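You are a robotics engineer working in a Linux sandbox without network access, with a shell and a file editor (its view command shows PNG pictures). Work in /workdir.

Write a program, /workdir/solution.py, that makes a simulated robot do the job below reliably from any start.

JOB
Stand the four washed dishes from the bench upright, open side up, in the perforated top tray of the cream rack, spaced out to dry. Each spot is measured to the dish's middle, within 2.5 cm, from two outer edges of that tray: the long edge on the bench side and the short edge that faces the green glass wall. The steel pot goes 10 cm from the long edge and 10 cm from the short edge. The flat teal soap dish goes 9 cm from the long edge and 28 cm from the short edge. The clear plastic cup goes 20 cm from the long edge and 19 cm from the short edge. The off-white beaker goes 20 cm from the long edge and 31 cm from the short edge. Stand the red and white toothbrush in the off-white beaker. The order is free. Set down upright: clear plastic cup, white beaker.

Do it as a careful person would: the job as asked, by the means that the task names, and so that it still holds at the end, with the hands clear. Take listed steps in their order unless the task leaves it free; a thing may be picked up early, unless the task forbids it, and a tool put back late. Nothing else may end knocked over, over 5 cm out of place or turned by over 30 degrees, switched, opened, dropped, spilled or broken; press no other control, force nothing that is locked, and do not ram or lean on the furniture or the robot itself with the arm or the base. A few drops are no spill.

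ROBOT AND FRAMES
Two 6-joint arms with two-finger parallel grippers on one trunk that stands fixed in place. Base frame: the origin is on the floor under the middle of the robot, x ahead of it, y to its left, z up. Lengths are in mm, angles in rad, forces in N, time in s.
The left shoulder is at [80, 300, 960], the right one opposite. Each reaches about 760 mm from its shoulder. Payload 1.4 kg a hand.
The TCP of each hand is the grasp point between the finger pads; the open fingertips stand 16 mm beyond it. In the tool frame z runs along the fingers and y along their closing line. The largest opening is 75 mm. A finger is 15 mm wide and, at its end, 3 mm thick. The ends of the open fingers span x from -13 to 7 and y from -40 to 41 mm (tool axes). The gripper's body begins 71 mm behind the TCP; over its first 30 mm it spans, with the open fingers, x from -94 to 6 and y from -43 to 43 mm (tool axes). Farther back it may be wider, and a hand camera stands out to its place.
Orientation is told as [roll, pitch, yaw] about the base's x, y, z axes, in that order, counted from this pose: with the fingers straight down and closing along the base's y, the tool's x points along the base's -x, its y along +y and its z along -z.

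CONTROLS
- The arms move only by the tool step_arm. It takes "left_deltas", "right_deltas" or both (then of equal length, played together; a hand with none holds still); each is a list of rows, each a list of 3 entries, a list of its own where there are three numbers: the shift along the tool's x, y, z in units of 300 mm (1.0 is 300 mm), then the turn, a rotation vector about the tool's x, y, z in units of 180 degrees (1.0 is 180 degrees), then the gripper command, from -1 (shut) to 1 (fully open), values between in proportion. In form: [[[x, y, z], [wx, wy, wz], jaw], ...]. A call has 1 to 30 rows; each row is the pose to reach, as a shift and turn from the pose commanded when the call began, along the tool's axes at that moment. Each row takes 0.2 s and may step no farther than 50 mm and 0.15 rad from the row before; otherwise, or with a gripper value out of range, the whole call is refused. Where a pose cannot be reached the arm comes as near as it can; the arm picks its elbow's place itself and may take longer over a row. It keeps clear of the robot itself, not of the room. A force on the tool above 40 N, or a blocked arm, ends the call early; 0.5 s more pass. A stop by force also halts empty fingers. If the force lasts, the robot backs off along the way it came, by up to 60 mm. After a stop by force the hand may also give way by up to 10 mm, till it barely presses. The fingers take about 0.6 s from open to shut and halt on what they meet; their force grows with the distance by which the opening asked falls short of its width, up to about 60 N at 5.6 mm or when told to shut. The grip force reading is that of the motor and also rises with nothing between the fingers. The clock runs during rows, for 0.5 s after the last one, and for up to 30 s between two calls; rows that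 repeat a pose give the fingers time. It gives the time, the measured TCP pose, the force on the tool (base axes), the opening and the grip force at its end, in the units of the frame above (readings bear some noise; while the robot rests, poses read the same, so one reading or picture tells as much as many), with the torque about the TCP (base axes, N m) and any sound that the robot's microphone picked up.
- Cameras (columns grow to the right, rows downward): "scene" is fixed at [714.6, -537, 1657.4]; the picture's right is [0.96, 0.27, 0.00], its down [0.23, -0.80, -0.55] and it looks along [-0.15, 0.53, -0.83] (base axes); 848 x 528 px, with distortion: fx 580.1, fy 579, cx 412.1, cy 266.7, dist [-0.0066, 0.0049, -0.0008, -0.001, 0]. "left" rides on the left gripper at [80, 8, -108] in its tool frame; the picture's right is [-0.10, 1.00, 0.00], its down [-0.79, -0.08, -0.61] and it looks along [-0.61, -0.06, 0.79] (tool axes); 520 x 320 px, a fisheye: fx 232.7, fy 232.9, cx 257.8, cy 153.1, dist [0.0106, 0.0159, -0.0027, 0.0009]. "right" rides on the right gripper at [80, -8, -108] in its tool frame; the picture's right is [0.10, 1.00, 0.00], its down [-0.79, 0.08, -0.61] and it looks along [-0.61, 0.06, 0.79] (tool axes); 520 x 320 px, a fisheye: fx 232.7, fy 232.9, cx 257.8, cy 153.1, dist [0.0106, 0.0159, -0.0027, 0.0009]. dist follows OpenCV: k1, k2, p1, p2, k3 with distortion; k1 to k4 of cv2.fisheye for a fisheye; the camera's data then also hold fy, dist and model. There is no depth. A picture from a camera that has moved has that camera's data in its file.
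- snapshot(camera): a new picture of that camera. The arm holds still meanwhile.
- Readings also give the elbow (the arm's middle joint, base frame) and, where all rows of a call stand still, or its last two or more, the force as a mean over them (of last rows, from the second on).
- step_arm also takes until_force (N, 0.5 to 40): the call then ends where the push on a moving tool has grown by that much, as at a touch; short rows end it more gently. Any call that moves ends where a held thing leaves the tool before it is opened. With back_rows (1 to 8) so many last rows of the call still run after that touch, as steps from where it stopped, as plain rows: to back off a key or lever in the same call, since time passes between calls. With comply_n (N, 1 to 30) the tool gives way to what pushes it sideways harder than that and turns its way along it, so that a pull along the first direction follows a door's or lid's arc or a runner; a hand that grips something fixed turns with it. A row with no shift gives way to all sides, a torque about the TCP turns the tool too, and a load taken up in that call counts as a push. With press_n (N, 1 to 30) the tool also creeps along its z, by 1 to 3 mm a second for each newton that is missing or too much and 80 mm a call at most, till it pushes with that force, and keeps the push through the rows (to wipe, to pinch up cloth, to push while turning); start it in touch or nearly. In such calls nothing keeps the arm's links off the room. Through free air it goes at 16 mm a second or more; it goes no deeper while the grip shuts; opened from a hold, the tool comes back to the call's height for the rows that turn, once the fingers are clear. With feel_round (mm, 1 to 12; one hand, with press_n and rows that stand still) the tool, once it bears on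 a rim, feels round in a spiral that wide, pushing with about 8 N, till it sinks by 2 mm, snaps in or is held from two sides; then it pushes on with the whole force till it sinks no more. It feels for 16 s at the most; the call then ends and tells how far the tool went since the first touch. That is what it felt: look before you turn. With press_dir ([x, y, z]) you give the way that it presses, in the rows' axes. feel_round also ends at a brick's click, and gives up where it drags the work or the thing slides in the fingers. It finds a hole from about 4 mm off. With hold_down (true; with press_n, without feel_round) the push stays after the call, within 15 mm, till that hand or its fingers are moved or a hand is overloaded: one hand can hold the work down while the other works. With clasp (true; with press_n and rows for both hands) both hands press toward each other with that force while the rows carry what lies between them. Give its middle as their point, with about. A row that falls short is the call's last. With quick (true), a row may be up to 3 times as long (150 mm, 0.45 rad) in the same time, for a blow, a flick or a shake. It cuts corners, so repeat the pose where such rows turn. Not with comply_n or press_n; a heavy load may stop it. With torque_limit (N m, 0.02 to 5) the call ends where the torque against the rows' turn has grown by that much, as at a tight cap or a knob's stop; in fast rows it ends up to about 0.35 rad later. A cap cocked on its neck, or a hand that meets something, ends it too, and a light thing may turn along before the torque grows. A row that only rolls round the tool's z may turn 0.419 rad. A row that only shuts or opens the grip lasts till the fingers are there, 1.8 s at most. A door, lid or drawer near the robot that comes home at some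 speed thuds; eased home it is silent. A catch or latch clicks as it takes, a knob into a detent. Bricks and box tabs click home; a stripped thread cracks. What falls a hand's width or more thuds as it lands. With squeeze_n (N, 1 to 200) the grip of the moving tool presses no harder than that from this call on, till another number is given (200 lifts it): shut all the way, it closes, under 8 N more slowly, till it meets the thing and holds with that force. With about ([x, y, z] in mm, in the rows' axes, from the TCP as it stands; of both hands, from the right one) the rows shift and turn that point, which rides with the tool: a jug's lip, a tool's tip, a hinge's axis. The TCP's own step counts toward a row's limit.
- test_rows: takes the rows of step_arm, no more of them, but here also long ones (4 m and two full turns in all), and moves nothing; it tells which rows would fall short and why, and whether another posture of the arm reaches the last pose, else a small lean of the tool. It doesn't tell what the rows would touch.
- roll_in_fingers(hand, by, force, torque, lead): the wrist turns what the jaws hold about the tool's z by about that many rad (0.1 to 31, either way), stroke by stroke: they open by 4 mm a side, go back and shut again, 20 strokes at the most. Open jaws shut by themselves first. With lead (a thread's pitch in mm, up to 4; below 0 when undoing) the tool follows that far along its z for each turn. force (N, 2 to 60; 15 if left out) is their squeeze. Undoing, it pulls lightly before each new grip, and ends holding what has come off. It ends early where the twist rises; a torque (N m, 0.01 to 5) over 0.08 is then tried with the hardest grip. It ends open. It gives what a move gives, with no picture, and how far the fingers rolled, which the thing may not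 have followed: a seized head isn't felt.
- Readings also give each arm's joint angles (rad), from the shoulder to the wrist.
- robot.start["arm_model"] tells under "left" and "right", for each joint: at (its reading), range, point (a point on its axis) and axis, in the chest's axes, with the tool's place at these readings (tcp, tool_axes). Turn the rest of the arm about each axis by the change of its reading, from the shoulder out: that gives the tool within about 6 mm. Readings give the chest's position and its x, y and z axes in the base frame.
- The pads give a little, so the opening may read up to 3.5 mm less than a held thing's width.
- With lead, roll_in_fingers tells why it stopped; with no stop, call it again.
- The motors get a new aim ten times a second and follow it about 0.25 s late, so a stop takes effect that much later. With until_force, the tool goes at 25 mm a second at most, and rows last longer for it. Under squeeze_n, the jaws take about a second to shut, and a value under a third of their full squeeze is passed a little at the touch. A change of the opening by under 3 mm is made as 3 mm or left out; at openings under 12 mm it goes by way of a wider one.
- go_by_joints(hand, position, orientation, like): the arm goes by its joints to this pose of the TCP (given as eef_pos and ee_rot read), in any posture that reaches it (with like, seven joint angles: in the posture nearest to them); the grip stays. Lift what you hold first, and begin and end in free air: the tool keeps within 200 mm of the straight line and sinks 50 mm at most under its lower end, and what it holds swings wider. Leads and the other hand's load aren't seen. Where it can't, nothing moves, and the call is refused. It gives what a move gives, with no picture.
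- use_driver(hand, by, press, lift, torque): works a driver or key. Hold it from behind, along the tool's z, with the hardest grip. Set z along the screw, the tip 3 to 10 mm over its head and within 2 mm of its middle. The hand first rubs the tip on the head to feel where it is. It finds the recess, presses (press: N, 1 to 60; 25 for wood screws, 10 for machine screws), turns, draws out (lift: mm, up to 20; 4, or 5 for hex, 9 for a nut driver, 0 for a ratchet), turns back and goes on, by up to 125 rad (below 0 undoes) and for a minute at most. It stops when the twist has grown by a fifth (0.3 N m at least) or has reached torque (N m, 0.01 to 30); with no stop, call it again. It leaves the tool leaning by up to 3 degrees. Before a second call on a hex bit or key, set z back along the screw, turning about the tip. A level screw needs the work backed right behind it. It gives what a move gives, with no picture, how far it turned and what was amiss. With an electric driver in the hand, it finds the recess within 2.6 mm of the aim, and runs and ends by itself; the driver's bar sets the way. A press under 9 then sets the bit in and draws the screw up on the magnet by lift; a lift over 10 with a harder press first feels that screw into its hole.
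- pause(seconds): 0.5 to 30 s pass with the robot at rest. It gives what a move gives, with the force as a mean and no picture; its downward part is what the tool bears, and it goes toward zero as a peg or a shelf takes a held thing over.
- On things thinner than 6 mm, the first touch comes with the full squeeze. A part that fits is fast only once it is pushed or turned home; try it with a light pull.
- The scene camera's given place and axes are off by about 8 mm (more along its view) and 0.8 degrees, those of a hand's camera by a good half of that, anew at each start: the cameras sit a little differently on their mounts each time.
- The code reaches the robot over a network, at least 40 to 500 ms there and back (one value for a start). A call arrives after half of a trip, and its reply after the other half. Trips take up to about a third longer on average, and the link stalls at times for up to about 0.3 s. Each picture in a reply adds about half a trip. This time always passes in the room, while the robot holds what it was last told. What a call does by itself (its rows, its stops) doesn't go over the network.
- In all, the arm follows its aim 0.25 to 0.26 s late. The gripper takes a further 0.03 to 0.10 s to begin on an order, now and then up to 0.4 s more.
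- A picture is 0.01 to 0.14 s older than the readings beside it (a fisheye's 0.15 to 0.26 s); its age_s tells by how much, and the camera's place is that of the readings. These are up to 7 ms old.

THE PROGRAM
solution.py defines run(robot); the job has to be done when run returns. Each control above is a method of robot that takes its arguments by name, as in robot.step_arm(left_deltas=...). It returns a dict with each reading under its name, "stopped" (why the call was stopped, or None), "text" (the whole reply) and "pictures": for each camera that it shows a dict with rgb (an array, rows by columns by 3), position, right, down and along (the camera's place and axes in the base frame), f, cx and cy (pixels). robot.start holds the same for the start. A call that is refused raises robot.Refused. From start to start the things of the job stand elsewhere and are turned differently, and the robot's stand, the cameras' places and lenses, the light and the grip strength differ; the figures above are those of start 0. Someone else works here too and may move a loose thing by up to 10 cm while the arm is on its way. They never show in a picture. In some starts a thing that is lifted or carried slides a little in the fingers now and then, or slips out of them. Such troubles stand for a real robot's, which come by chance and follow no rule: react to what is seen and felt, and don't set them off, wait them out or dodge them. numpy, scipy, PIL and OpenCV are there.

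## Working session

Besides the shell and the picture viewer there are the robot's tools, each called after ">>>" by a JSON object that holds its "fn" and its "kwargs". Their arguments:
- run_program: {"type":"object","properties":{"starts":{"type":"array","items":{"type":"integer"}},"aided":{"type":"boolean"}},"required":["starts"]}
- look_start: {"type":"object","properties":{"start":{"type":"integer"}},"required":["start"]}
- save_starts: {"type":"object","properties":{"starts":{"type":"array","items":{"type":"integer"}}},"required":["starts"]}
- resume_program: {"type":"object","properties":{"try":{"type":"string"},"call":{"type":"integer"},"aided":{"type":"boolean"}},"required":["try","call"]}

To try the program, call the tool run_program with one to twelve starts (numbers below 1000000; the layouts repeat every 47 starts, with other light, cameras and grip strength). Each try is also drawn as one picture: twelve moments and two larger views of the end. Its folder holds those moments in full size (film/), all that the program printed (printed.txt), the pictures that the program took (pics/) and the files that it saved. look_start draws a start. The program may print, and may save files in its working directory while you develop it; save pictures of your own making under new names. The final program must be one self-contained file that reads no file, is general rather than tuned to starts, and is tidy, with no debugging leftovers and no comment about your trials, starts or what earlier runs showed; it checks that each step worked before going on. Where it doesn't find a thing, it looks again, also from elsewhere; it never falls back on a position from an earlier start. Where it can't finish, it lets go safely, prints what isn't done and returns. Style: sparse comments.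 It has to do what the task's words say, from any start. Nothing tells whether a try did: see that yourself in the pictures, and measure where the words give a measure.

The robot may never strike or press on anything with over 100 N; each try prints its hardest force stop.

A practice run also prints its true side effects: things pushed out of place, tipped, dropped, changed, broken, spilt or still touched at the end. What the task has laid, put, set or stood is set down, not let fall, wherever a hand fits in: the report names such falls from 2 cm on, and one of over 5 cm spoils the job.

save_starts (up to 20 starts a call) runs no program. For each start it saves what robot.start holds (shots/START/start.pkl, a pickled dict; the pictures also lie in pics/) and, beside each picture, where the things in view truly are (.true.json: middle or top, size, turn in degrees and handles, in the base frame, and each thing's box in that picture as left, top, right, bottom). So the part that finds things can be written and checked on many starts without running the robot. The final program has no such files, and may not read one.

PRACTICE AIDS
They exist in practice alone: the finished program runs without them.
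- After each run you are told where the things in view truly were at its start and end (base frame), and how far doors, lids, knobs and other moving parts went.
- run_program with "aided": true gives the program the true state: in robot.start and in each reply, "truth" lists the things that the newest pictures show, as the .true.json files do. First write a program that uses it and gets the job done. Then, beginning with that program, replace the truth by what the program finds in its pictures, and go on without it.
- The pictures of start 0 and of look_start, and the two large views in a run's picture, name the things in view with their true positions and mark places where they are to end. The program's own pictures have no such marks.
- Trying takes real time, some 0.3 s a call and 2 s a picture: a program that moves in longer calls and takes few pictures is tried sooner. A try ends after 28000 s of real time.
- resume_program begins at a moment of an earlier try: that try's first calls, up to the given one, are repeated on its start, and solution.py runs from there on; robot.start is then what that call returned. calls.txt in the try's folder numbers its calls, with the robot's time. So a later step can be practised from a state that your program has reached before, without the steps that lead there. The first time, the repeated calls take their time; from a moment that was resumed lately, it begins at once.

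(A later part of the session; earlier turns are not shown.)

```bash
cd /workdir && cat build.py && wc -l src/*.py && cat src/a_geometry.py src/b_camera.py src/c_things.py
```

```text
import glob,sys
def source(extra=()):
    return ''.join(open(f).read() for f in sorted(glob.glob('/workdir/src/*.py'))+list(extra))
if __name__=='__main__':
    open('/workdir/lib.py','w').write(source())
    open('/workdir/solution.py','w').write(source(sys.argv[1:]).rstrip()+'\n')
  166 src/a_geometry.py
  219 src/b_camera.py
  157 src/c_things.py
  223 src/d_finding.py
  193 src/e_arm.py
   65 src/f_room.py
  190 src/g_grasps.py
   48 src/h_calibration.py
  357 src/i_job.py
 1618 total
"""Stand the washed dishes in the rack's top tray and the toothbrush in the beaker.

The holes in the tray serve as a calibration target for the cameras and both arms. The things are found
by fitting their outlines to the pictures, and each grasp is chosen so that the hand is clear both where
it takes the thing and where it sets it down. Lengths are in mm; poses are 4x4 matrices in the base frame.
"""
import collections
import contextlib
import copy
import functools
import itertools

import cv2
import numpy as np
from scipy import ndimage
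from scipy.optimize import least_squares
from scipy.spatial.transform import Rotation

X, Y, Z = range(3)
BENCH_Z, TRAY_Z, RIM_Z = 800.0, 820.0, 851.0
TRAY_HALF = np.array([133.0, 190.0])
BENCH_EDGE = 162.0
HOLE_PITCH = 10.5
HOLES = np.array([(i, j) for i in range(-9, 10) for j in range(-14, 15) if (i + j) % 2 == 0])


# ---------------------------------------------------------------- poses

def shift(*xyz):
    offset = np.stack(np.broadcast_arrays(*xyz), -1) if len(xyz) == 3 else np.asarray(xyz[0], float)
    pose = np.tile(np.eye(4), offset.shape[:-1] + (1, 1))
    pose[..., :3, 3] = offset
    return pose


def turn(axis, angle):
    angle = np.asarray(angle, float)
    i, j = (axis + 1) % 3, (axis + 2) % 3
    pose = np.tile(np.eye(4), angle.shape + (1, 1))
    pose[..., i, i] = pose[..., j, j] = np.cos(angle)
    pose[..., j, i] = np.sin(angle)
    pose[..., i, j] = -np.sin(angle)
    return pose


def twist(vector):
    """The pose of a shift (first three entries) and a rotation vector (last three)."""
    pose = shift(vector[..., :3])
    pose[..., :3, :3] = Rotation.from_rotvec(vector[..., 3:]).as_matrix()
    return pose


def untwist(pose):
    return np.concatenate([pose[..., :3, 3], Rotation.from_matrix(pose[..., :3, :3]).as_rotvec()], -1)


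def inverse(pose):
    back = np.tile(np.eye(4), pose.shape[:-2] + (1, 1))
    back[..., :3, :3] = np.swapaxes(pose[..., :3, :3], -1, -2)
    back[..., :3, 3] = -(back[..., :3, :3] @ pose[..., :3, 3:])[..., 0]
    return back


def apply(pose, points):
    return points @ np.swapaxes(pose[..., :3, :3], -1, -2) + pose[..., None, :3, 3]


def origin(pose):
    return pose[..., :3, 3]


def heading(pose):
    return np.arctan2(pose[..., 1, 0], pose[..., 0, 0])


def norm(vectors):
    return np.sqrt((vectors * vectors).sum(-1))


def ramp(value, low, high):
    return np.clip((value - low) / (high - low), 0, 1)


def grid(*axes):
    return np.stack(np.meshgrid(*axes, indexing="ij"), -1).reshape(-1, len(axes)).astype(float)


# ---------------------------------------------------------------- arm model

UPPER_ARM, FOREARM, FOREARM_BEND = 264.0, np.hypot(245, 60), np.arctan2(60, 245)
FINGERS_DOWN = np.diag([-1.0, 1.0, -1.0, 1.0])
WRIST_TO_TOOL = turn(Y, np.pi / 2) @ shift(44, 0, 166.3)
JOINT_LOW = np.array([-2.3, -1.45, 0.42, -1.46, -1.44, -1.98])
JOINT_HIGH = np.array([2.3, 1.95, 2.95, 1.46, 1.44, 1.98])
OPEN = 75.0
TIP = 16.5


def link_frames(side, q):
    """Shoulder, elbow, forearm's end, wrist and tool for joints (swing, shoulder, elbow, pitch, yaw, roll)."""
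    shoulder = shift(60, 300 * side, 960) @ turn(Z, q[..., 0]) @ shift(20, 0, 0) @ turn(Y, q[..., 1])
    elbow = shoulder @ shift(0, 0, UPPER_ARM) @ turn(Y, q[..., 2] - np.pi / 2)
    end = elbow @ shift(245, 0, 60) @ turn(Y, q[..., 3])
    wrist = end @ shift(74, 0, 0) @ turn(Z, q[..., 4]) @ turn(X, q[..., 5])
    return shoulder, elbow, end, wrist, wrist @ WRIST_TO_TOOL


def forward(side, q):
    return link_frames(side, q)[-1]


def solve_joints(side, tool):
    """Joints for a tool pose; out of reach the elbow comes out nearly straight, which is past its limit."""
    wrist = tool @ inverse(WRIST_TO_TOOL)
    x, y, z = np.moveaxis(origin(wrist) - [60, 300 * side, 960], -1, 0)
    swing = np.arctan2(y, x)
    axes = turn(Z, -swing) @ wrist
    pitch = np.arctan2(-axes[..., 2, 0], axes[..., 0, 0])
    out, up = np.hypot(x, y) - 20 - 74 * np.cos(pitch), z + 74 * np.sin(pitch)
    bend = np.arccos(np.clip((out ** 2 + up ** 2 - UPPER_ARM ** 2 - FOREARM ** 2) / (2 * UPPER_ARM * FOREARM), -1, 0.993))
    shoulder = np.arctan2(out, up) - np.arctan2(FOREARM * np.sin(bend), UPPER_ARM + FOREARM * np.cos(bend))
    elbow = bend + FOREARM_BEND
    return np.stack([swing, shoulder, elbow, pitch - shoulder - elbow + np.pi / 2,
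                     np.arcsin(np.clip(axes[..., 1, 0], -1, 1)), np.arctan2(-axes[..., 1, 2], axes[..., 1, 1])], -1)


def finger_balls():
    """Balls (x, y, z, radius) that fill one wedge-shaped finger, y counted from its pad."""
    balls = []
    for z in (15, 12, 8, 3, -3, -10, -18, -27, -37, -48):
        radius = np.interp(z, [-50, -10, TIP], [13.5, 3.0, 1.5])
        pad = np.interp(z, [-55, -10], [3, 0])
        back = np.interp(z, [-48, -42, TIP], [-94, -63, -7])
        count = int((7 - back) / max(2.2 * radius, 6)) + 1
        balls += [(x, pad + radius, z, radius) for x in np.linspace(7 - radius, back + radius, count)]
    return np.array(balls)


FINGER = finger_balls()
PALM = np.array([(x, y, -74, 14) for x in (-81, -56, -32, -8) for y in (-32, 0, 32)]
                + [(-44, 0, -102, 30), (-44, 0, -135, 30), (-44, 0, -166, 34), (-82, 0, -95, 18)], float)


def hand_balls(side, gap, camera=True):
    finger = FINGER + [0, gap / 2, 0, 0]
    stalk = [(x, 5 * side, -122, 7) for x in (0, 16, 32, 48, 64)] + [(84, 8 * side, -121, 17)]
    return np.vstack([finger, finger * [1, -1, 1, 1], PALM] + ([stalk] if camera else []))


LINK_BALLS = [np.array(balls, float) for balls in (
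    [(0, 0, z, 42) for z in (0, 55, 110, 165, 220, 264)],
    [(x, 0, min(x, 60), 38) for x in (45, 95, 145, 195)],
    [(0, 0, 0, 42), (74, 0, 55, 42)])]


def placed(pose, balls):
    radii = np.broadcast_to(balls[:, 3:], pose.shape[:-2] + (len(balls), 1))
    return np.concatenate([apply(pose, balls[:, :3]), radii], -1)


def arm_balls(side, q, gap, upper_arm=False):
    frames = link_frames(side, q)
    parts = [placed(frame, balls) for frame, balls in zip(frames, LINK_BALLS)][0 if upper_arm else 1:]
    return np.concatenate(parts + [placed(frames[-1], hand_balls(side, gap))], -2)


# ---------------------------------------------------------------- pictures

WALLS = np.vstack([grid(np.linspace(-132, 132, 34), [-189, 189], np.arange(-9, 27, 7), [5]),
                   grid([-132, 132], np.linspace(-189, 189, 48), np.arange(-9, 27, 7), [5])])


class View:
    """A picture with its camera. Channels: log brightness, warmth and greenness."""

    def __init__(self, picture):
        self.pose = shift(picture["position"])
        axes = np.array([picture["right"], picture["down"], picture["along"]], float).T
        self.pose[:3, :3] = Rotation.from_matrix(axes).as_matrix()
        self.focal = np.array([picture["f"], picture.get("fy", picture["f"])])
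        self.centre = np.array([picture["cx"], picture["cy"]])
        self.dist = np.array(picture["dist"], float)
        self.fisheye = picture["model"] == "fisheye"
        red, green, blue = np.moveaxis(np.log(picture["rgb"].astype(np.float32) + 12), -1, 0)
        self.channels = np.dstack([(red + green + blue) / 3, red - blue, green - (red + blue) / 2])
        self.edge_maps, self.changed = {}, 1
        self.clear = np.zeros(red.shape, np.uint8)
< truncated lines 254-305 >
...dilate(change, np.ones((3, 3), np.uint8)), 0.06, 0.12), 1 - earlier.clear)

    def sees(self, points):
        return self.sample(self.clear, self.project(points)) > 0

    def hide(self, balls, margin=2.0):
        """Leave out the part of the picture that these balls cover."""
        self.clear = self.clear.copy()
        local = apply(inverse(self.pose), balls[:, :3])
        size = self.focal[0] * (1.25 * balls[:, 3] + margin) / (norm(local) if self.fisheye else local[:, Z])
        for pixel, radius, depth in zip(self.project(balls[:, :3]), size, local[:, Z]):
            if depth > 20:
                cv2.circle(self.clear, tuple(np.round(pixel).astype(int).tolist()), int(radius + 1), 0, -1)
        return self

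    def hide_thing(self, thing, pose):
        self.clear = self.clear.copy()
        outline = cv2.convexHull(self.project(apply(pose, thing.balls[:, :3])).round().astype(np.int32))
        cv2.fillConvexPoly(self.clear, outline, 0)
        cv2.polylines(self.clear, [outline], True, 0, 7)
        return self

    def facing(self, target, tray, things):
        """A copy without the tray's walls and the things that stand in front of this point."""
        view, eye = self.at(self.pose), origin(self.pose)
        walls = placed(tray, WALLS)
        view.hide(walls[norm(walls[:, :3] - eye) < norm(target - eye) - 10], 0.5)
        for thing, pose in things.items():
            if norm(apply(pose, thing.anchor[None])[0] - eye) < norm(target - eye):
                view.hide_thing(thing, pose)
        return view


# ---------------------------------------------------------------- the tray as a calibration target

def dark_spots(view, tray, reach):
    """Centres, in the plane of the tray's floor, of the round dark spots within reach of its middle."""
    steps = np.arange(-reach, reach + 1.0)
    pixels = view.project(apply(tray, grid(steps, steps, [0]))).reshape(len(steps), len(steps), 2)
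    plane = view.sample(view.channels[..., 0] - 0.3 * view.channels[..., 1], pixels)
    fine = cv2.GaussianBlur(plane, (0, 0), 2.3)
    depth = cv2.GaussianBlur(plane, (0, 0), 5) - fine
    xx, yy, xy = (cv2.Sobel(fine, -1, *order) for order in ((0, 2), (2, 0), (1, 1)))
    is_round = np.hypot(xx - yy, 2 * xy) < 0.55 * (xx + yy)
    peaks = (depth == ndimage.maximum_filter(depth, 9)) & (depth > 0.015) & is_round
    i, j = np.nonzero((peaks & (view.sample(view.clear, pixels) > 0))[1:-1, 1:-1]) + np.ones((2, 1), int)

    def vertex(before, after):
        return (before - after) / (2 * (before + after - 2 * depth[i, j]) - 1e-9)

    return np.stack([steps[i] + vertex(depth[i - 1, j], depth[i + 1, j]),
                     steps[j] + vertex(depth[i, j - 1], depth[i, j + 1]), 0 * i], -1)


def nearest_holes(spots):
    diagonal = np.round(spots[:, :2] @ [[1, 1], [1, -1]] / (2 * HOLE_PITCH))
    holes = diagonal @ [[1, 1], [1, -1]]
    return holes, norm(spots[:, :2] - holes * HOLE_PITCH)


def on_floor(holes):
    return np.c_[holes * HOLE_PITCH, np.zeros(len(holes))]


def lattice_links(spots, tolerance):
    """Which pairs of spots are neighbouring holes. The lower shelf's holes look closer together and are left out."""
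    excess = norm(spots[:, None] - spots) - 1.41 * HOLE_PITCH
    links = abs(excess) < tolerance
    return links & ((links.sum(1) >= 4) & ((excess < -tolerance - 1).sum(1) < 3))[:, None]


def number_holes(view, found):
    """The lattice repeats, so its outermost rows have to tell which hole is which. Gives what register does."""
    smooth = cv2.GaussianBlur(view.channels, (0, 0), 0.9) * np.float32([1, 2.5, 2])
    floor = on_floor(HOLES)
    crosses = floor + np.array([(0, 0, 0), (9, 0, 0), (0, 9, 0), (-9, 0, 0), (0, -9, 0)])[:, None]

    def support(step):
        seen = view.at(shift(*step * HOLE_PITCH, 0) @ view.pose)
        at_rim = floor + (origin(seen.pose) - floor) * (RIM_Z - TRAY_Z) / seen.pose[Z, 3]
        visible = seen.sees(floor) & (abs(at_rim[:, :2]) < TRAY_HALF - 8).all(1)
        colours = seen.sample(smooth, seen.project(crosses))
        stands_out = ramp(norm(colours[0] - (colours[1:3] + colours[3:]) / 2).min(0), 0.05, 0.12)
        dark = np.array([tuple(hole) in found for hole in HOLES - step])
        return (visible * (1.2 * stands_out + 0.4 * dark - 0.6)).sum(), seen.pose, (visible * (1.6 * dark - 0.6)).sum()

    steps = [np.array(step) for step in itertools.product(range(-7, 8), repeat=2) if sum(step) % 2 == 0]
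    return max(map(support, steps), key=lambda result: result[0])[1:]


def register(view, tray):
    """The camera's pose in the tray's frame and the number of holes that speak for it, or None."""
    spots = dark_spots(view, tray, 235)
    if len(spots) < 40:
        return None
    apart = norm(spots[:, None] - spots)
    in_lattice = lattice_links(spots, 2.8 if view.fisheye else 1.6).any(1)
    seed = np.argmax((apart[:, in_lattice] < 45).sum(1) * in_lattice - 0.04 * norm(spots))
    given = view.at(inverse(tray) @ view.pose)
    pixels, rays = given.project(spots), spots - origin(given.pose)
    start = shift(on_floor(nearest_holes(spots)[0])[seed] - spots[seed]) @ given.pose
    rays = rays @ start[:3, :3]

    def pairs(change):
        pose = start @ twist(change)
        down = rays @ pose[:3, :3].T
        return nearest_holes(origin(pose) - down * (pose[Z, 3] / down[:, Z:]))

    spread = np.array([8, 8, 12, 0.015, 0.015, 0.015]) * (4 if view.fisheye else 1)
    change = np.zeros(6)
    for radius in (25, 35, 50, 70, 100, 150, 500, 500):
        holes, miss = pairs(change)
        used = (apart[seed] < radius) & (miss < (4 if radius < 60 else 2.5))
        if used.sum() < 4:
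            return None
        change = least_squares(
            lambda c: np.r_[2 * (view.at(start @ twist(c)).project(on_floor(holes[used])) - pixels[used]).ravel(),
                            c / spread], change, loss="soft_l1", x_scale=spread).x
    holes, miss = pairs(change)
    pose, votes = number_holes(view.at(start @ twist(change)), {tuple(hole) for hole in holes[miss < 2].astype(int)})
    return (pose, votes) if votes > 60 else None


def find_tray(view):
    """The tray's pose: its x points across the long edge to the bench, its y away from the green wall."""
    area = shift(430, 0, TRAY_Z)
    spots = dark_spots(view, area, 430)[:, :2]
    neighbours = lattice_links(spots, 1.3)
    inner = neighbours.any(1)
    if inner.sum() < 20:
        return None
    links = (spots[:, None] - spots)[neighbours]
    yaw = np.angle(-np.exp(4j * np.arctan2(links[:, 1], links[:, 0])).sum()) / 4
    middle = area @ shift(*np.median(spots[inner], 0), 0)
    fits = []
    for quarter in (-1, 0, 1):
        guess = middle @ turn(Z, yaw + quarter * np.pi / 2)
        fit = register(view, guess) if guess[:2, X] @ origin(guess)[:2] > 0 else None
        if fit:
            fits.append(fit)
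    if not fits:
        return None
    seen = view.pose @ inverse(max(fits, key=lambda fit: fit[1])[0])
    ray = origin(seen) - origin(view.pose)
    return shift(origin(seen) + ray * (TRAY_Z - seen[Z, 3]) / ray[Z]) @ turn(Z, heading(seen))


# ---------------------------------------------------------------- the things

RUN = 4


class Tub:
    """An open vessel. Its plan is a rectangle (half sides: core) grown by a radius; its origin is under its middle."""

    shading = 1.0

    def __init__(self, name, height, top, foot, lip, spot, tint, squeeze, core=(0, 0), tinted=(0.3, 0.7)):
        self.name, self.height, self.top, self.foot, self.lip = name, height, top, foot, lip
        self.spot, self.tint, self.squeeze, self.core = spot, tint, squeeze, np.array(core, float)
        self.is_round = not any(core)
        self.flare = np.arctan2(top - foot, height)
        self.anchor = np.array([0, 0, height / 2])
        self.size = top + norm(self.core)
        self.body = np.vstack([self.ring(12, share * self.radius(z), z)[0] for share in tinted
                               for z in (0.3 * height, 0.75 * height)])
        shell = [self.ring(24, self.radius(z) - 3, z)[0] for z in np.linspace(3, height - 3, 2 + int(height > 30))]
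        self.balls = np.c_[np.vstack(shell), np.full(24 * len(shell), 3.0)]
        self.rests = turn(Z, np.radians([0] if self.is_round else np.arange(0, 180, 9)))
        on_its_side = shift(-height / 2, 0, foot) @ turn(Y, np.pi / 2 - self.flare)
        self.tipped = turn(Z, np.radians(np.arange(0, 360, 12))) @ on_its_side if height > self.size else []

    def radius(self, z):
        return self.foot + (self.top - self.foot) * np.clip(z / self.height, 0, 1)

    def ring(self, count, radius, z):
        """Points round the vessel and the outward directions there."""
        angle = (np.arange(count) + 0.5) * 2 * np.pi / count
        far = np.stack([np.cos(angle), np.sin(angle)], -1) * (self.core + self.top) * 1.1
        core = np.clip(far, -self.core, self.core)
        outward = (far - core) / norm(far - core)[:, None]
        return np.c_[core + radius * outward, np.full(count, z)], np.c_[outward, np.zeros(count)]

    def outline(self, eye):
        """Runs of points on the edges seen from the eye, and their directions, in the vessel's frame."""
        rim, outward = (part.reshape(-1, RUN, 3) for part in self.ring(64, self.top, self.height))
        foot = self.ring(64, self.foot, 1.0)[0].reshape(-1, RUN, 3)
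        facing = ((eye - rim) * (outward - [0, 0, np.tan(self.flare)])).sum((1, 2)) > 0
        along = np.cross([0, 0, 1], outward)
        if not self.is_round:
            near = ((eye - rim) * outward).sum((1, 2)) > 0
            outer = np.where(near[:, None, None], rim - [0, 0, 4], rim - [0, 0, 1.5])
            return np.vstack([outer, rim - self.lip * outward - [0, 0, 1]]), np.vstack([along, along])
        into, under = eye[Z] > self.height, eye[Z] < 0
        points = [(rim - into * facing[:, None, None] * self.lip * outward)[facing | into], foot[facing | under]]
        directions = [along[facing | into], along[facing | under]]
        grazing = self.foot + eye[Z] * np.tan(self.flare)
        if norm(eye[:2]) > 1.05 * abs(grazing):
            for sign in (-1, 1):
                angle = np.arctan2(eye[Y], eye[X]) + sign * np.arccos(grazing / norm(eye[:2]))
                z = np.linspace(0.1, 0.92, 3 * RUN) * self.height
                side = np.stack([self.radius(z) * np.cos(angle), self.radius(z) * np.sin(angle), z], -1)
                points.append(side.reshape(-1, RUN, 3))
                directions.append(np.gradient(side, axis=0).reshape(-1, RUN, 3))
        return np.vstack(points), np.vstack(directions)

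    def distance(self, points, hollow=False):
        beside = norm(np.maximum(abs(points[..., :2]) - self.core, 0)) - self.radius(points[..., Z])
        if hollow:
            beside = np.where(points[..., Z] > 3, abs(beside + self.lip / 2) - self.lip / 2, beside)
        above = abs(points[..., Z] - self.height / 2) - self.height / 2
        return np.hypot(np.maximum(beside, 0), np.maximum(above, 0)) + np.minimum(np.maximum(beside, above), 0)


def rod(start, end, radius):
    x, angle = grid([start, end], np.radians(np.arange(0, 360, 30))).T
    return np.stack([x, radius * np.cos(angle), radius * np.sin(angle)], -1)


class Brush:
    """The toothbrush lying along x, head at -x; its origin is under its middle."""

    name, is_round, height, size, shading, squeeze = "toothbrush", False, 10.0, 88.0, 0.4, 25
    axis_z = 4.7
    anchor = np.array([14.5, 0, axis_z])
    head = grid(np.linspace(-83, -63, 6), [2], [axis_z])
    body = np.vstack([grid(np.linspace(0, 29, 8), [0], [axis_z]), head])
    balls = np.c_[grid(np.linspace(-82, 83, 16), [0], [axis_z]), np.full(16, axis_z)]
    rests, tipped = turn(Z, np.radians(np.arange(0, 360, 4))) @ shift(-anchor[X], 0, 0), []

    corners = np.vstack([grid([-87.5, -57.5], [-1.2, 2.2], [-4.5, 4.5]), grid([-86.5, -58.5], [-1.2, 2.2], [-5.5, 5.5]),
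                         grid([-86.5, -58.5], [-2.2], [-4.5, 4.5]), grid([-85, -60], [12], [-4.7, 4.7])])
    heads = apply(shift(0, 0, axis_z) @ turn(X, np.radians([0, 90, 180, 270])), corners)
    neck, band = rod(-57, -3, 3) + [0, 0, axis_z], rod(-3, 32, 5) + [0, 0, axis_z]

    @staticmethod
    def tint(light, warm, green):
        return ramp(warm, 0.03, 0.15) * ramp(-green, 0.04, 0.14)

    def outline(self, eye):
        across = np.array([0, self.axis_z - eye[Z], eye[Y]])
        across /= norm(across)
        points, directions = [], []
        for start, end, aside, radius in ((-84, -62, 4, 7), (-55, -8, 0, 3), (0, 13, 0, 4.7), (17, 30, 0, 4.7), (38, 82, 0, 4.5)):
            for sign in (-1, 1):
                points.append(grid(np.linspace(start, end, RUN), [aside], [self.axis_z]) + sign * radius * across)
                directions.append(np.tile([1.0, 0, 0], (RUN, 1)))
        for x in (-87, -59, -3, 32, 87):
            points.append([x, 0, self.axis_z] + np.linspace(-2.5, 2.5, RUN)[:, None] * across)
            directions.append(np.tile(across, (RUN, 1)))
        return np.array(points), np.array(directions)

    def distance(self, points, hollow=False):
        return norm(np.maximum(abs(points - [0, 0, self.axis_z]) - [82, 0, 0], 0)) - 6


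class Clutter:
    """Stands for whatever may be on the bench or in the tray without having been seen."""

    size = 50.0

    def distance(self, points):
        return points[..., Z] - 2 * self.size


class Fingers:
    """The open fingers as the hand's own camera sees them, in the tool's frame."""

    shading = 1.0
    corners = np.array([(-55, 3.7, -34.5), (-34, 1.9, -12), (-7, 0.7, TIP), (7, 0.3, TIP), (7, 2.2, TIP),
                        (7, 7.3, -13.5), (7, 18.8, -40.5), (7, 22.6, -50.5)]) + [0, OPEN / 2, 0]

    def outline(self, eye):
        points = self.corners[:-1, None] + np.linspace(0.15, 0.85, RUN)[:, None] * np.diff(self.corners, axis=0)[:, None]
        points = np.vstack([points, points * [1, -1, 1]])
        directions = np.gradient(points, axis=1)
        return points, directions / norm(directions)[..., None]


def dark_steel(light, warm, green):
    return ramp(-light, 0.25, 0.55) * ramp(warm, -0.03, 0.01) * ramp(-warm, -0.28, -0.18) * ramp(-green, -0.08, -0.04)


def teal(light, warm, green):
    return ramp(-warm, 0.1, 0.18) * ramp(green, 0.02, 0.05) * ramp(warm, -0.55, -0.42)


def faint_blue(light, warm, green):
    return ramp(-warm, 0.015, 0.045) * ramp(warm, -0.18, -0.12)


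def off_white(light, warm, green):
    return ramp(warm, 0.03, 0.08) * ramp(-warm, -0.35, -0.25) * ramp(green, -0.02, 0.01)


POT = Tub("steel pot", 51.5, 68, 64, 1.5, (100, 100), dark_steel, squeeze=50, tinted=(0.92, 0.97))
DISH = Tub("soap dish", 17, 30, 24, 5, (90, 280), teal, squeeze=25, core=(12.7, 31.8))
CUP = Tub("clear cup", 70.5, 30.5, 22.3, 0.5, (200, 190), faint_blue, squeeze=7)
BEAKER = Tub("beaker", 84.5, 29, 26.3, 1.5, (200, 310), off_white, squeeze=15)
BRUSH = Brush()
THINGS = (DISH, CUP, BEAKER, BRUSH, POT)
UNSEEN = {Clutter(): shift(0, 0, BENCH_Z)}
```

```bash
cd /workdir && cat src/d_finding.py
```

```text
# ---------------------------------------------------------------- finding things

COARSE, FINE = 2.0, 0.9
Fit = collections.namedtuple("Fit", "pose quality seen evidence")
BENCH_CELLS = shift(grid(np.arange(BENCH_EDGE, 540, 4), np.arange(-450, 560, 4), [BENCH_Z - TRAY_Z]))
TRAY_CELLS = shift(grid(np.arange(-120, 121, 4), np.arange(-176, 177, 4), [0]))


def edge_fit(view, thing, trials, blur):
    """For trial poses near the first: the summed support of the outline's runs, and how many are in view."""
    pose = trials[0]
    points, directions = thing.outline(origin(inverse(pose) @ view.pose))
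    flat = points.reshape(-1, 3)
    along = view.project(apply(pose, flat + 0.3 * directions.reshape(-1, 3))) - view.project(apply(pose, flat))
    along = (along / (norm(along)[:, None] + 1e-9)).astype(np.float32)
    pixels = view.project(apply(trials, flat))
    across, down = (view.sample(image, pixels) for image in view.edges(blur, thing.shading))
    runs = (len(trials), -1, RUN, 3)
    normal = norm((across * along[:, 1:] - down * along[:, :1]).reshape(runs).mean(2))
    tangent = norm((across * along[:, :1] + down * along[:, 1:]).reshape(runs)).mean(2)
    seen = view.sample(view.clear, pixels).reshape(runs[:3]).min(2)
    return (np.maximum(normal - 0.5 * tangent, 0) * seen).sum(1), seen.sum(1)


def silhouette(view, corners, trials):
    """For trial poses near the first: pixels all round a convex part."""
    hull = corners[cv2.convexHull(view.project(apply(trials[0], corners)).astype(np.float32), returnPoints=False)[:, 0]]
    points = hull[:, None] + np.arange(3)[:, None] / 3 * (np.roll(hull, -1, 0) - hull)[:, None]
    return view.project(apply(trials, points.reshape(-1, 3))).astype(np.float32)


def area_sum(view, image, rings):
    """The image summed inside each ring of pixels."""
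    centres = rings.mean(1, keepdims=True)
    spokes, chords = rings - centres, np.roll(rings, -1, 1) - np.roll(rings, 1, 1)
    areas = np.maximum(spokes[..., :1] * chords[..., 1:] - spokes[..., 1:] * chords[..., :1], 0) / 4
    means = sum(view.sample(image, centres + ((step + 0.5) / 8) ** 0.5 * spokes) for step in range(8)) / 8
    return (means * areas).sum(1)


def red_fit(view, brush, trials, _):
    """Like edge_fit, but by what is red, less what is not, within the toothbrush's head (any way up) and band."""
    seen = np.maximum(view.red, view.clear)
    maps = np.dstack([2 * view.red - seen, seen]).astype(np.float32)
    heads = np.array([area_sum(view, maps, silhouette(view, head, trials)) for head in brush.heads])
    best = heads[..., 0].argmax(0)
    for part in (brush.heads[best[0]], brush.neck):
        cv2.fillConvexPoly(maps, silhouette(view, part, trials[:1])[0].round().astype(np.int32), 0)
    sums = heads[best, np.arange(len(trials))] + area_sum(view, maps, silhouette(view, brush.band, trials))
    return sums.T / (60 if view.fisheye else 25)


def tint_map(view, thing, cells):
    """How far each pixel has the thing's colour, judged against the colour of the ground at these cells."""
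    smooth = cv2.GaussianBlur(view.channels, (0, 0), 1.0)
    pixels = view.project(origin(cells))[view.sees(origin(cells))]
    ground = np.median(view.sample(smooth, pixels), 0) if len(pixels) > 200 else np.median(smooth, (0, 1))
    return thing.tint(*np.moveaxis(smooth - ground, -1, 0)).astype(np.float32)


def tint_fit(view, tint, points, trials):
    pixels = view.project(apply(trials, points))
    seen = view.sample(view.clear, pixels)
    return (view.sample(tint, pixels) * seen).sum(1) / (0.2 * seen.sum(1) + 0.8 * len(points))


def fit(views, thing, pose, spread, tint=None, pivot=None, firmness=0.25):
    """The pose near the given one whose outline fits best. Spread: shifts and turns about the pivot frame.

    Quality is the outline's mean support (0 to 1), seen the number of its runs in view.
    """
    spread = np.asarray(spread, float)
    free = np.flatnonzero(spread)
    if pivot is None:
        pivot = shift(apply(pose, thing.anchor[None])[0])
    inner = inverse(pivot) @ pose
    match = red_fit if thing is BRUSH and tint is None else edge_fit

    def poses(samples):
        changes = np.zeros((len(samples), 6))
        changes[:, free] = samples * spread[free]
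        return pivot @ twist(changes) @ inner

    def support(trials, blur):
        total, seen = sum(np.array(match(view, thing, trials, blur)) for view in views)
        return (total + 0.3) / (seen + 2), seen, total - 0.15 * seen

    random = np.random.default_rng(0)
    samples = np.vstack([np.zeros(len(free)), random.normal(size=(600 * len(free), len(free)))])
    for step in range(5 + 2 * len(free)):
        trials = poses(samples)
        merit = support(trials, COARSE if step < 1 + len(free) // 2 else FINE)[2] - firmness * (samples ** 2).sum(1)
        if tint is not None:
            merit += 6 * tint_fit(views[0], tint, thing.body, trials)
        elite = samples[np.argsort(-merit)[:10 * len(free)]]
        a, b, c = elite[(random.random((3, 70 * len(free))) ** 2 * len(elite)).astype(int)]
        samples = np.vstack([elite, a + 0.5 * (b - c) * random.random((len(a), 1))
                             + 0.2 * 0.7 ** step * random.normal(size=a.shape)])
    final = poses(samples[:1])
    return Fit(final[0], *(value[0] for value in support(final, FINE)))


def upright(pose):
    return pose[Z, Z] > 0.9


def on_ground(thing, pose, spread, rise=0):
    """The spread for fitting a thing that rests on something level."""
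    return spread, spread, rise, 0, 0, 0 if thing.is_round and upright(pose) else spread / 70


def rate(view, thing, tint, guess):
    """Merit and pose of the best fit near a guess, judged by outline and colour."""
    found = fit([view], thing, guess, on_ground(thing, guess, 3), tint)
    return found.quality * np.sqrt(tint_fit(view, tint, thing.body, found.pose[None])[0]), found.pose


def search(view, thing, tint, cells, rests):
    """The best few of what rate gives for the thing in these resting poses, anywhere on these cells."""
    probes = thing.anchor[None] if thing is BRUSH else thing.body
    colour = tint_fit(view, tint, probes - thing.anchor * [1, 1, 0], cells)
    cells = cells[colour > (0.4 if thing is DISH else 0.18)]
    tiles = np.floor(origin(cells)[:, :2] / 60) @ [1, 100]
    rough = []
    for tile, rest in itertools.product(np.unique(tiles), rests):
        trials = cells[tiles == tile] @ rest
        trials = np.roll(trials, len(trials) // 2, 0)
        total, seen = edge_fit(view, thing, trials, COARSE)
        merit = (total + 0.3) / (seen + 4) * np.sqrt(tint_fit(view, tint, thing.body, trials))
        rough.append((merit.max(), trials[merit.argmax()]))
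    results = []
    for _, guess in sorted(rough, key=lambda result: -result[0]):
        if len(results) < 3 and all(norm(origin(guess) - origin(pose)) > 12 for _, pose in results):
            results.append(rate(view, thing, tint, guess))
    return results


def over_tray(pose, tray):
    return (abs(origin(inverse(tray) @ pose)[:2]) < TRAY_HALF).all()


def settled(thing, pose, tray):
    """The pose, moved up or down till the thing rests on the bench or the tray."""
    lowest = (apply(pose, thing.balls[:, :3])[:, Z] - thing.balls[:, 3]).min()
    return shift(0, 0, (TRAY_Z if over_tray(pose, tray) else BENCH_Z) - lowest) @ pose


def end_for_end(tub, pose, tray):
    """The pose of a tub that lies in the same place, but with its mouth the other way."""
    middle = shift(apply(pose, tub.anchor[None])[0])
    return settled(tub, middle @ turn(Z, np.pi) @ inverse(middle) @ pose, tray)


def ground_tint(view, thing, tray, in_tray, tipped=False):
    """The thing's colour map. In the tray or on its side it has changed the picture; on its side it looks paler."""
    tint = tint_map(view, thing, tray @ BENCH_CELLS)
    if in_tray:
        tint = np.maximum(tint, tint_map(view, thing, tray @ TRAY_CELLS)) * view.changed
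    return np.maximum(tint, 0.7 * view.changed) * view.changed if tipped and not view.fisheye else tint


def sightings(view, thing, tray, tipped):
    """Merits and poses for the thing on the bench or in the tray, if asked also on its side."""
    results = []
    for cells in (BENCH_CELLS, TRAY_CELLS):
        results += search(view, thing, ground_tint(view, thing, tray, cells is TRAY_CELLS), tray @ cells, thing.rests)
        if tipped and len(thing.tipped):
            tint = ground_tint(view, thing, tray, cells is TRAY_CELLS, tipped)
            results += [(0.9 * merit, pose) for merit, pose in search(view, thing, tint, tray @ cells, thing.tipped)]
    return results


def agreed_merit(views, thing, pose, tray):
    """A merit that is high only if every picture that shows the place speaks for the pose."""
    merits, shares = [], []
    for view in views:
        view = view.facing(apply(pose, thing.anchor[None])[0], tray, {})
        merits.append(rate(view, thing, ground_tint(view, thing, tray, over_tray(pose, tray), not upright(pose)), pose)[0])
        shares.append(view.sees(apply(pose, thing.body)).mean() ** 2 + 0.01)
    return np.exp(np.average(np.log(np.array(merits) + 0.01), weights=shares))


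def brush_in(beaker, yaw, lean, spin):
    """The toothbrush with its handle's end on the beaker's bottom."""
    return (beaker @ turn(Z, yaw) @ shift(-42 * np.tan(lean), 0, 5) @ turn(Y, np.pi / 2 + lean) @ turn(X, spin)
            @ shift(-87, 0, -BRUSH.axis_z))


def standing_brush(views, tray, beaker):
    """Merit and pose of the toothbrush leaning in the beaker, found by its red head."""
    trials = brush_in(beaker, *grid(np.radians(np.arange(0, 360, 4)), np.radians([20, 23, 26, 28]), [0]).T)
    merit = np.inf
    for view in views:
        tint = ground_tint(view, BRUSH, tray, over_tray(beaker, tray))
        merit = np.minimum(merit, tint_fit(view, tint, BRUSH.head, trials) + 0.2 * tint_fit(view, tint, BRUSH.body, trials))
    return 0.6 * merit.max(), trials[merit.argmax()]


def propped_brush(views, tray):
    """Merits and poses for the toothbrush at any slant, its head and band where both pictures show red."""
    axes = np.arange(-170, 440, 4), np.arange(-230, 330, 4), np.arange(-16, 90, 4)
    points = apply(tray, grid(*axes)).reshape(*map(len, axes), 3)
    red = np.min([view.sample(view.red * view.clear, view.project(points)) for view in views], 0) > 0.5
    labels = ndimage.label(red, np.ones((3, 3, 3)))[0]
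    spots = [points[labels == label].mean(0) for label, _ in collections.Counter(labels[red]).most_common(5)]
    for head, band in itertools.permutations(spots, 2):
        way = band - head
        if abs(norm(way) - 87) < 15 and abs(way[Z]) < 55:
            middle = shift((head + band) / 2) @ turn(Z, np.arctan2(way[Y], way[X])) @ turn(Y, -np.arcsin(way[Z] / norm(way)))
            pose = fit(views, BRUSH, middle @ shift(29, 0, -BRUSH.axis_z), (3, 3, 3, 0, 0.04, 0.04), pivot=middle).pose
            yield agreed_merit(views, BRUSH, pose, tray), pose


def unchanged(before, after, points):
    """The share of the earlier picture's edges round these points that are still there; 1 if they are hidden."""
    region = np.zeros_like(before.clear)
    cv2.fillConvexPoly(region, cv2.convexHull(before.project(points).round().astype(np.int32)), 1)
    region = (cv2.dilate(region, np.ones((5, 5), np.uint8)) & before.clear & after.clear) > 0
    old, new = (np.stack(view.edges(1.4, 0.4))[:, region] for view in (before, after))
    weight = (old ** 2).sum((0, 2))
    return ((weight * (old * new).sum((0, 2))).sum() + 2) / ((weight ** 2).sum() + 2)
```

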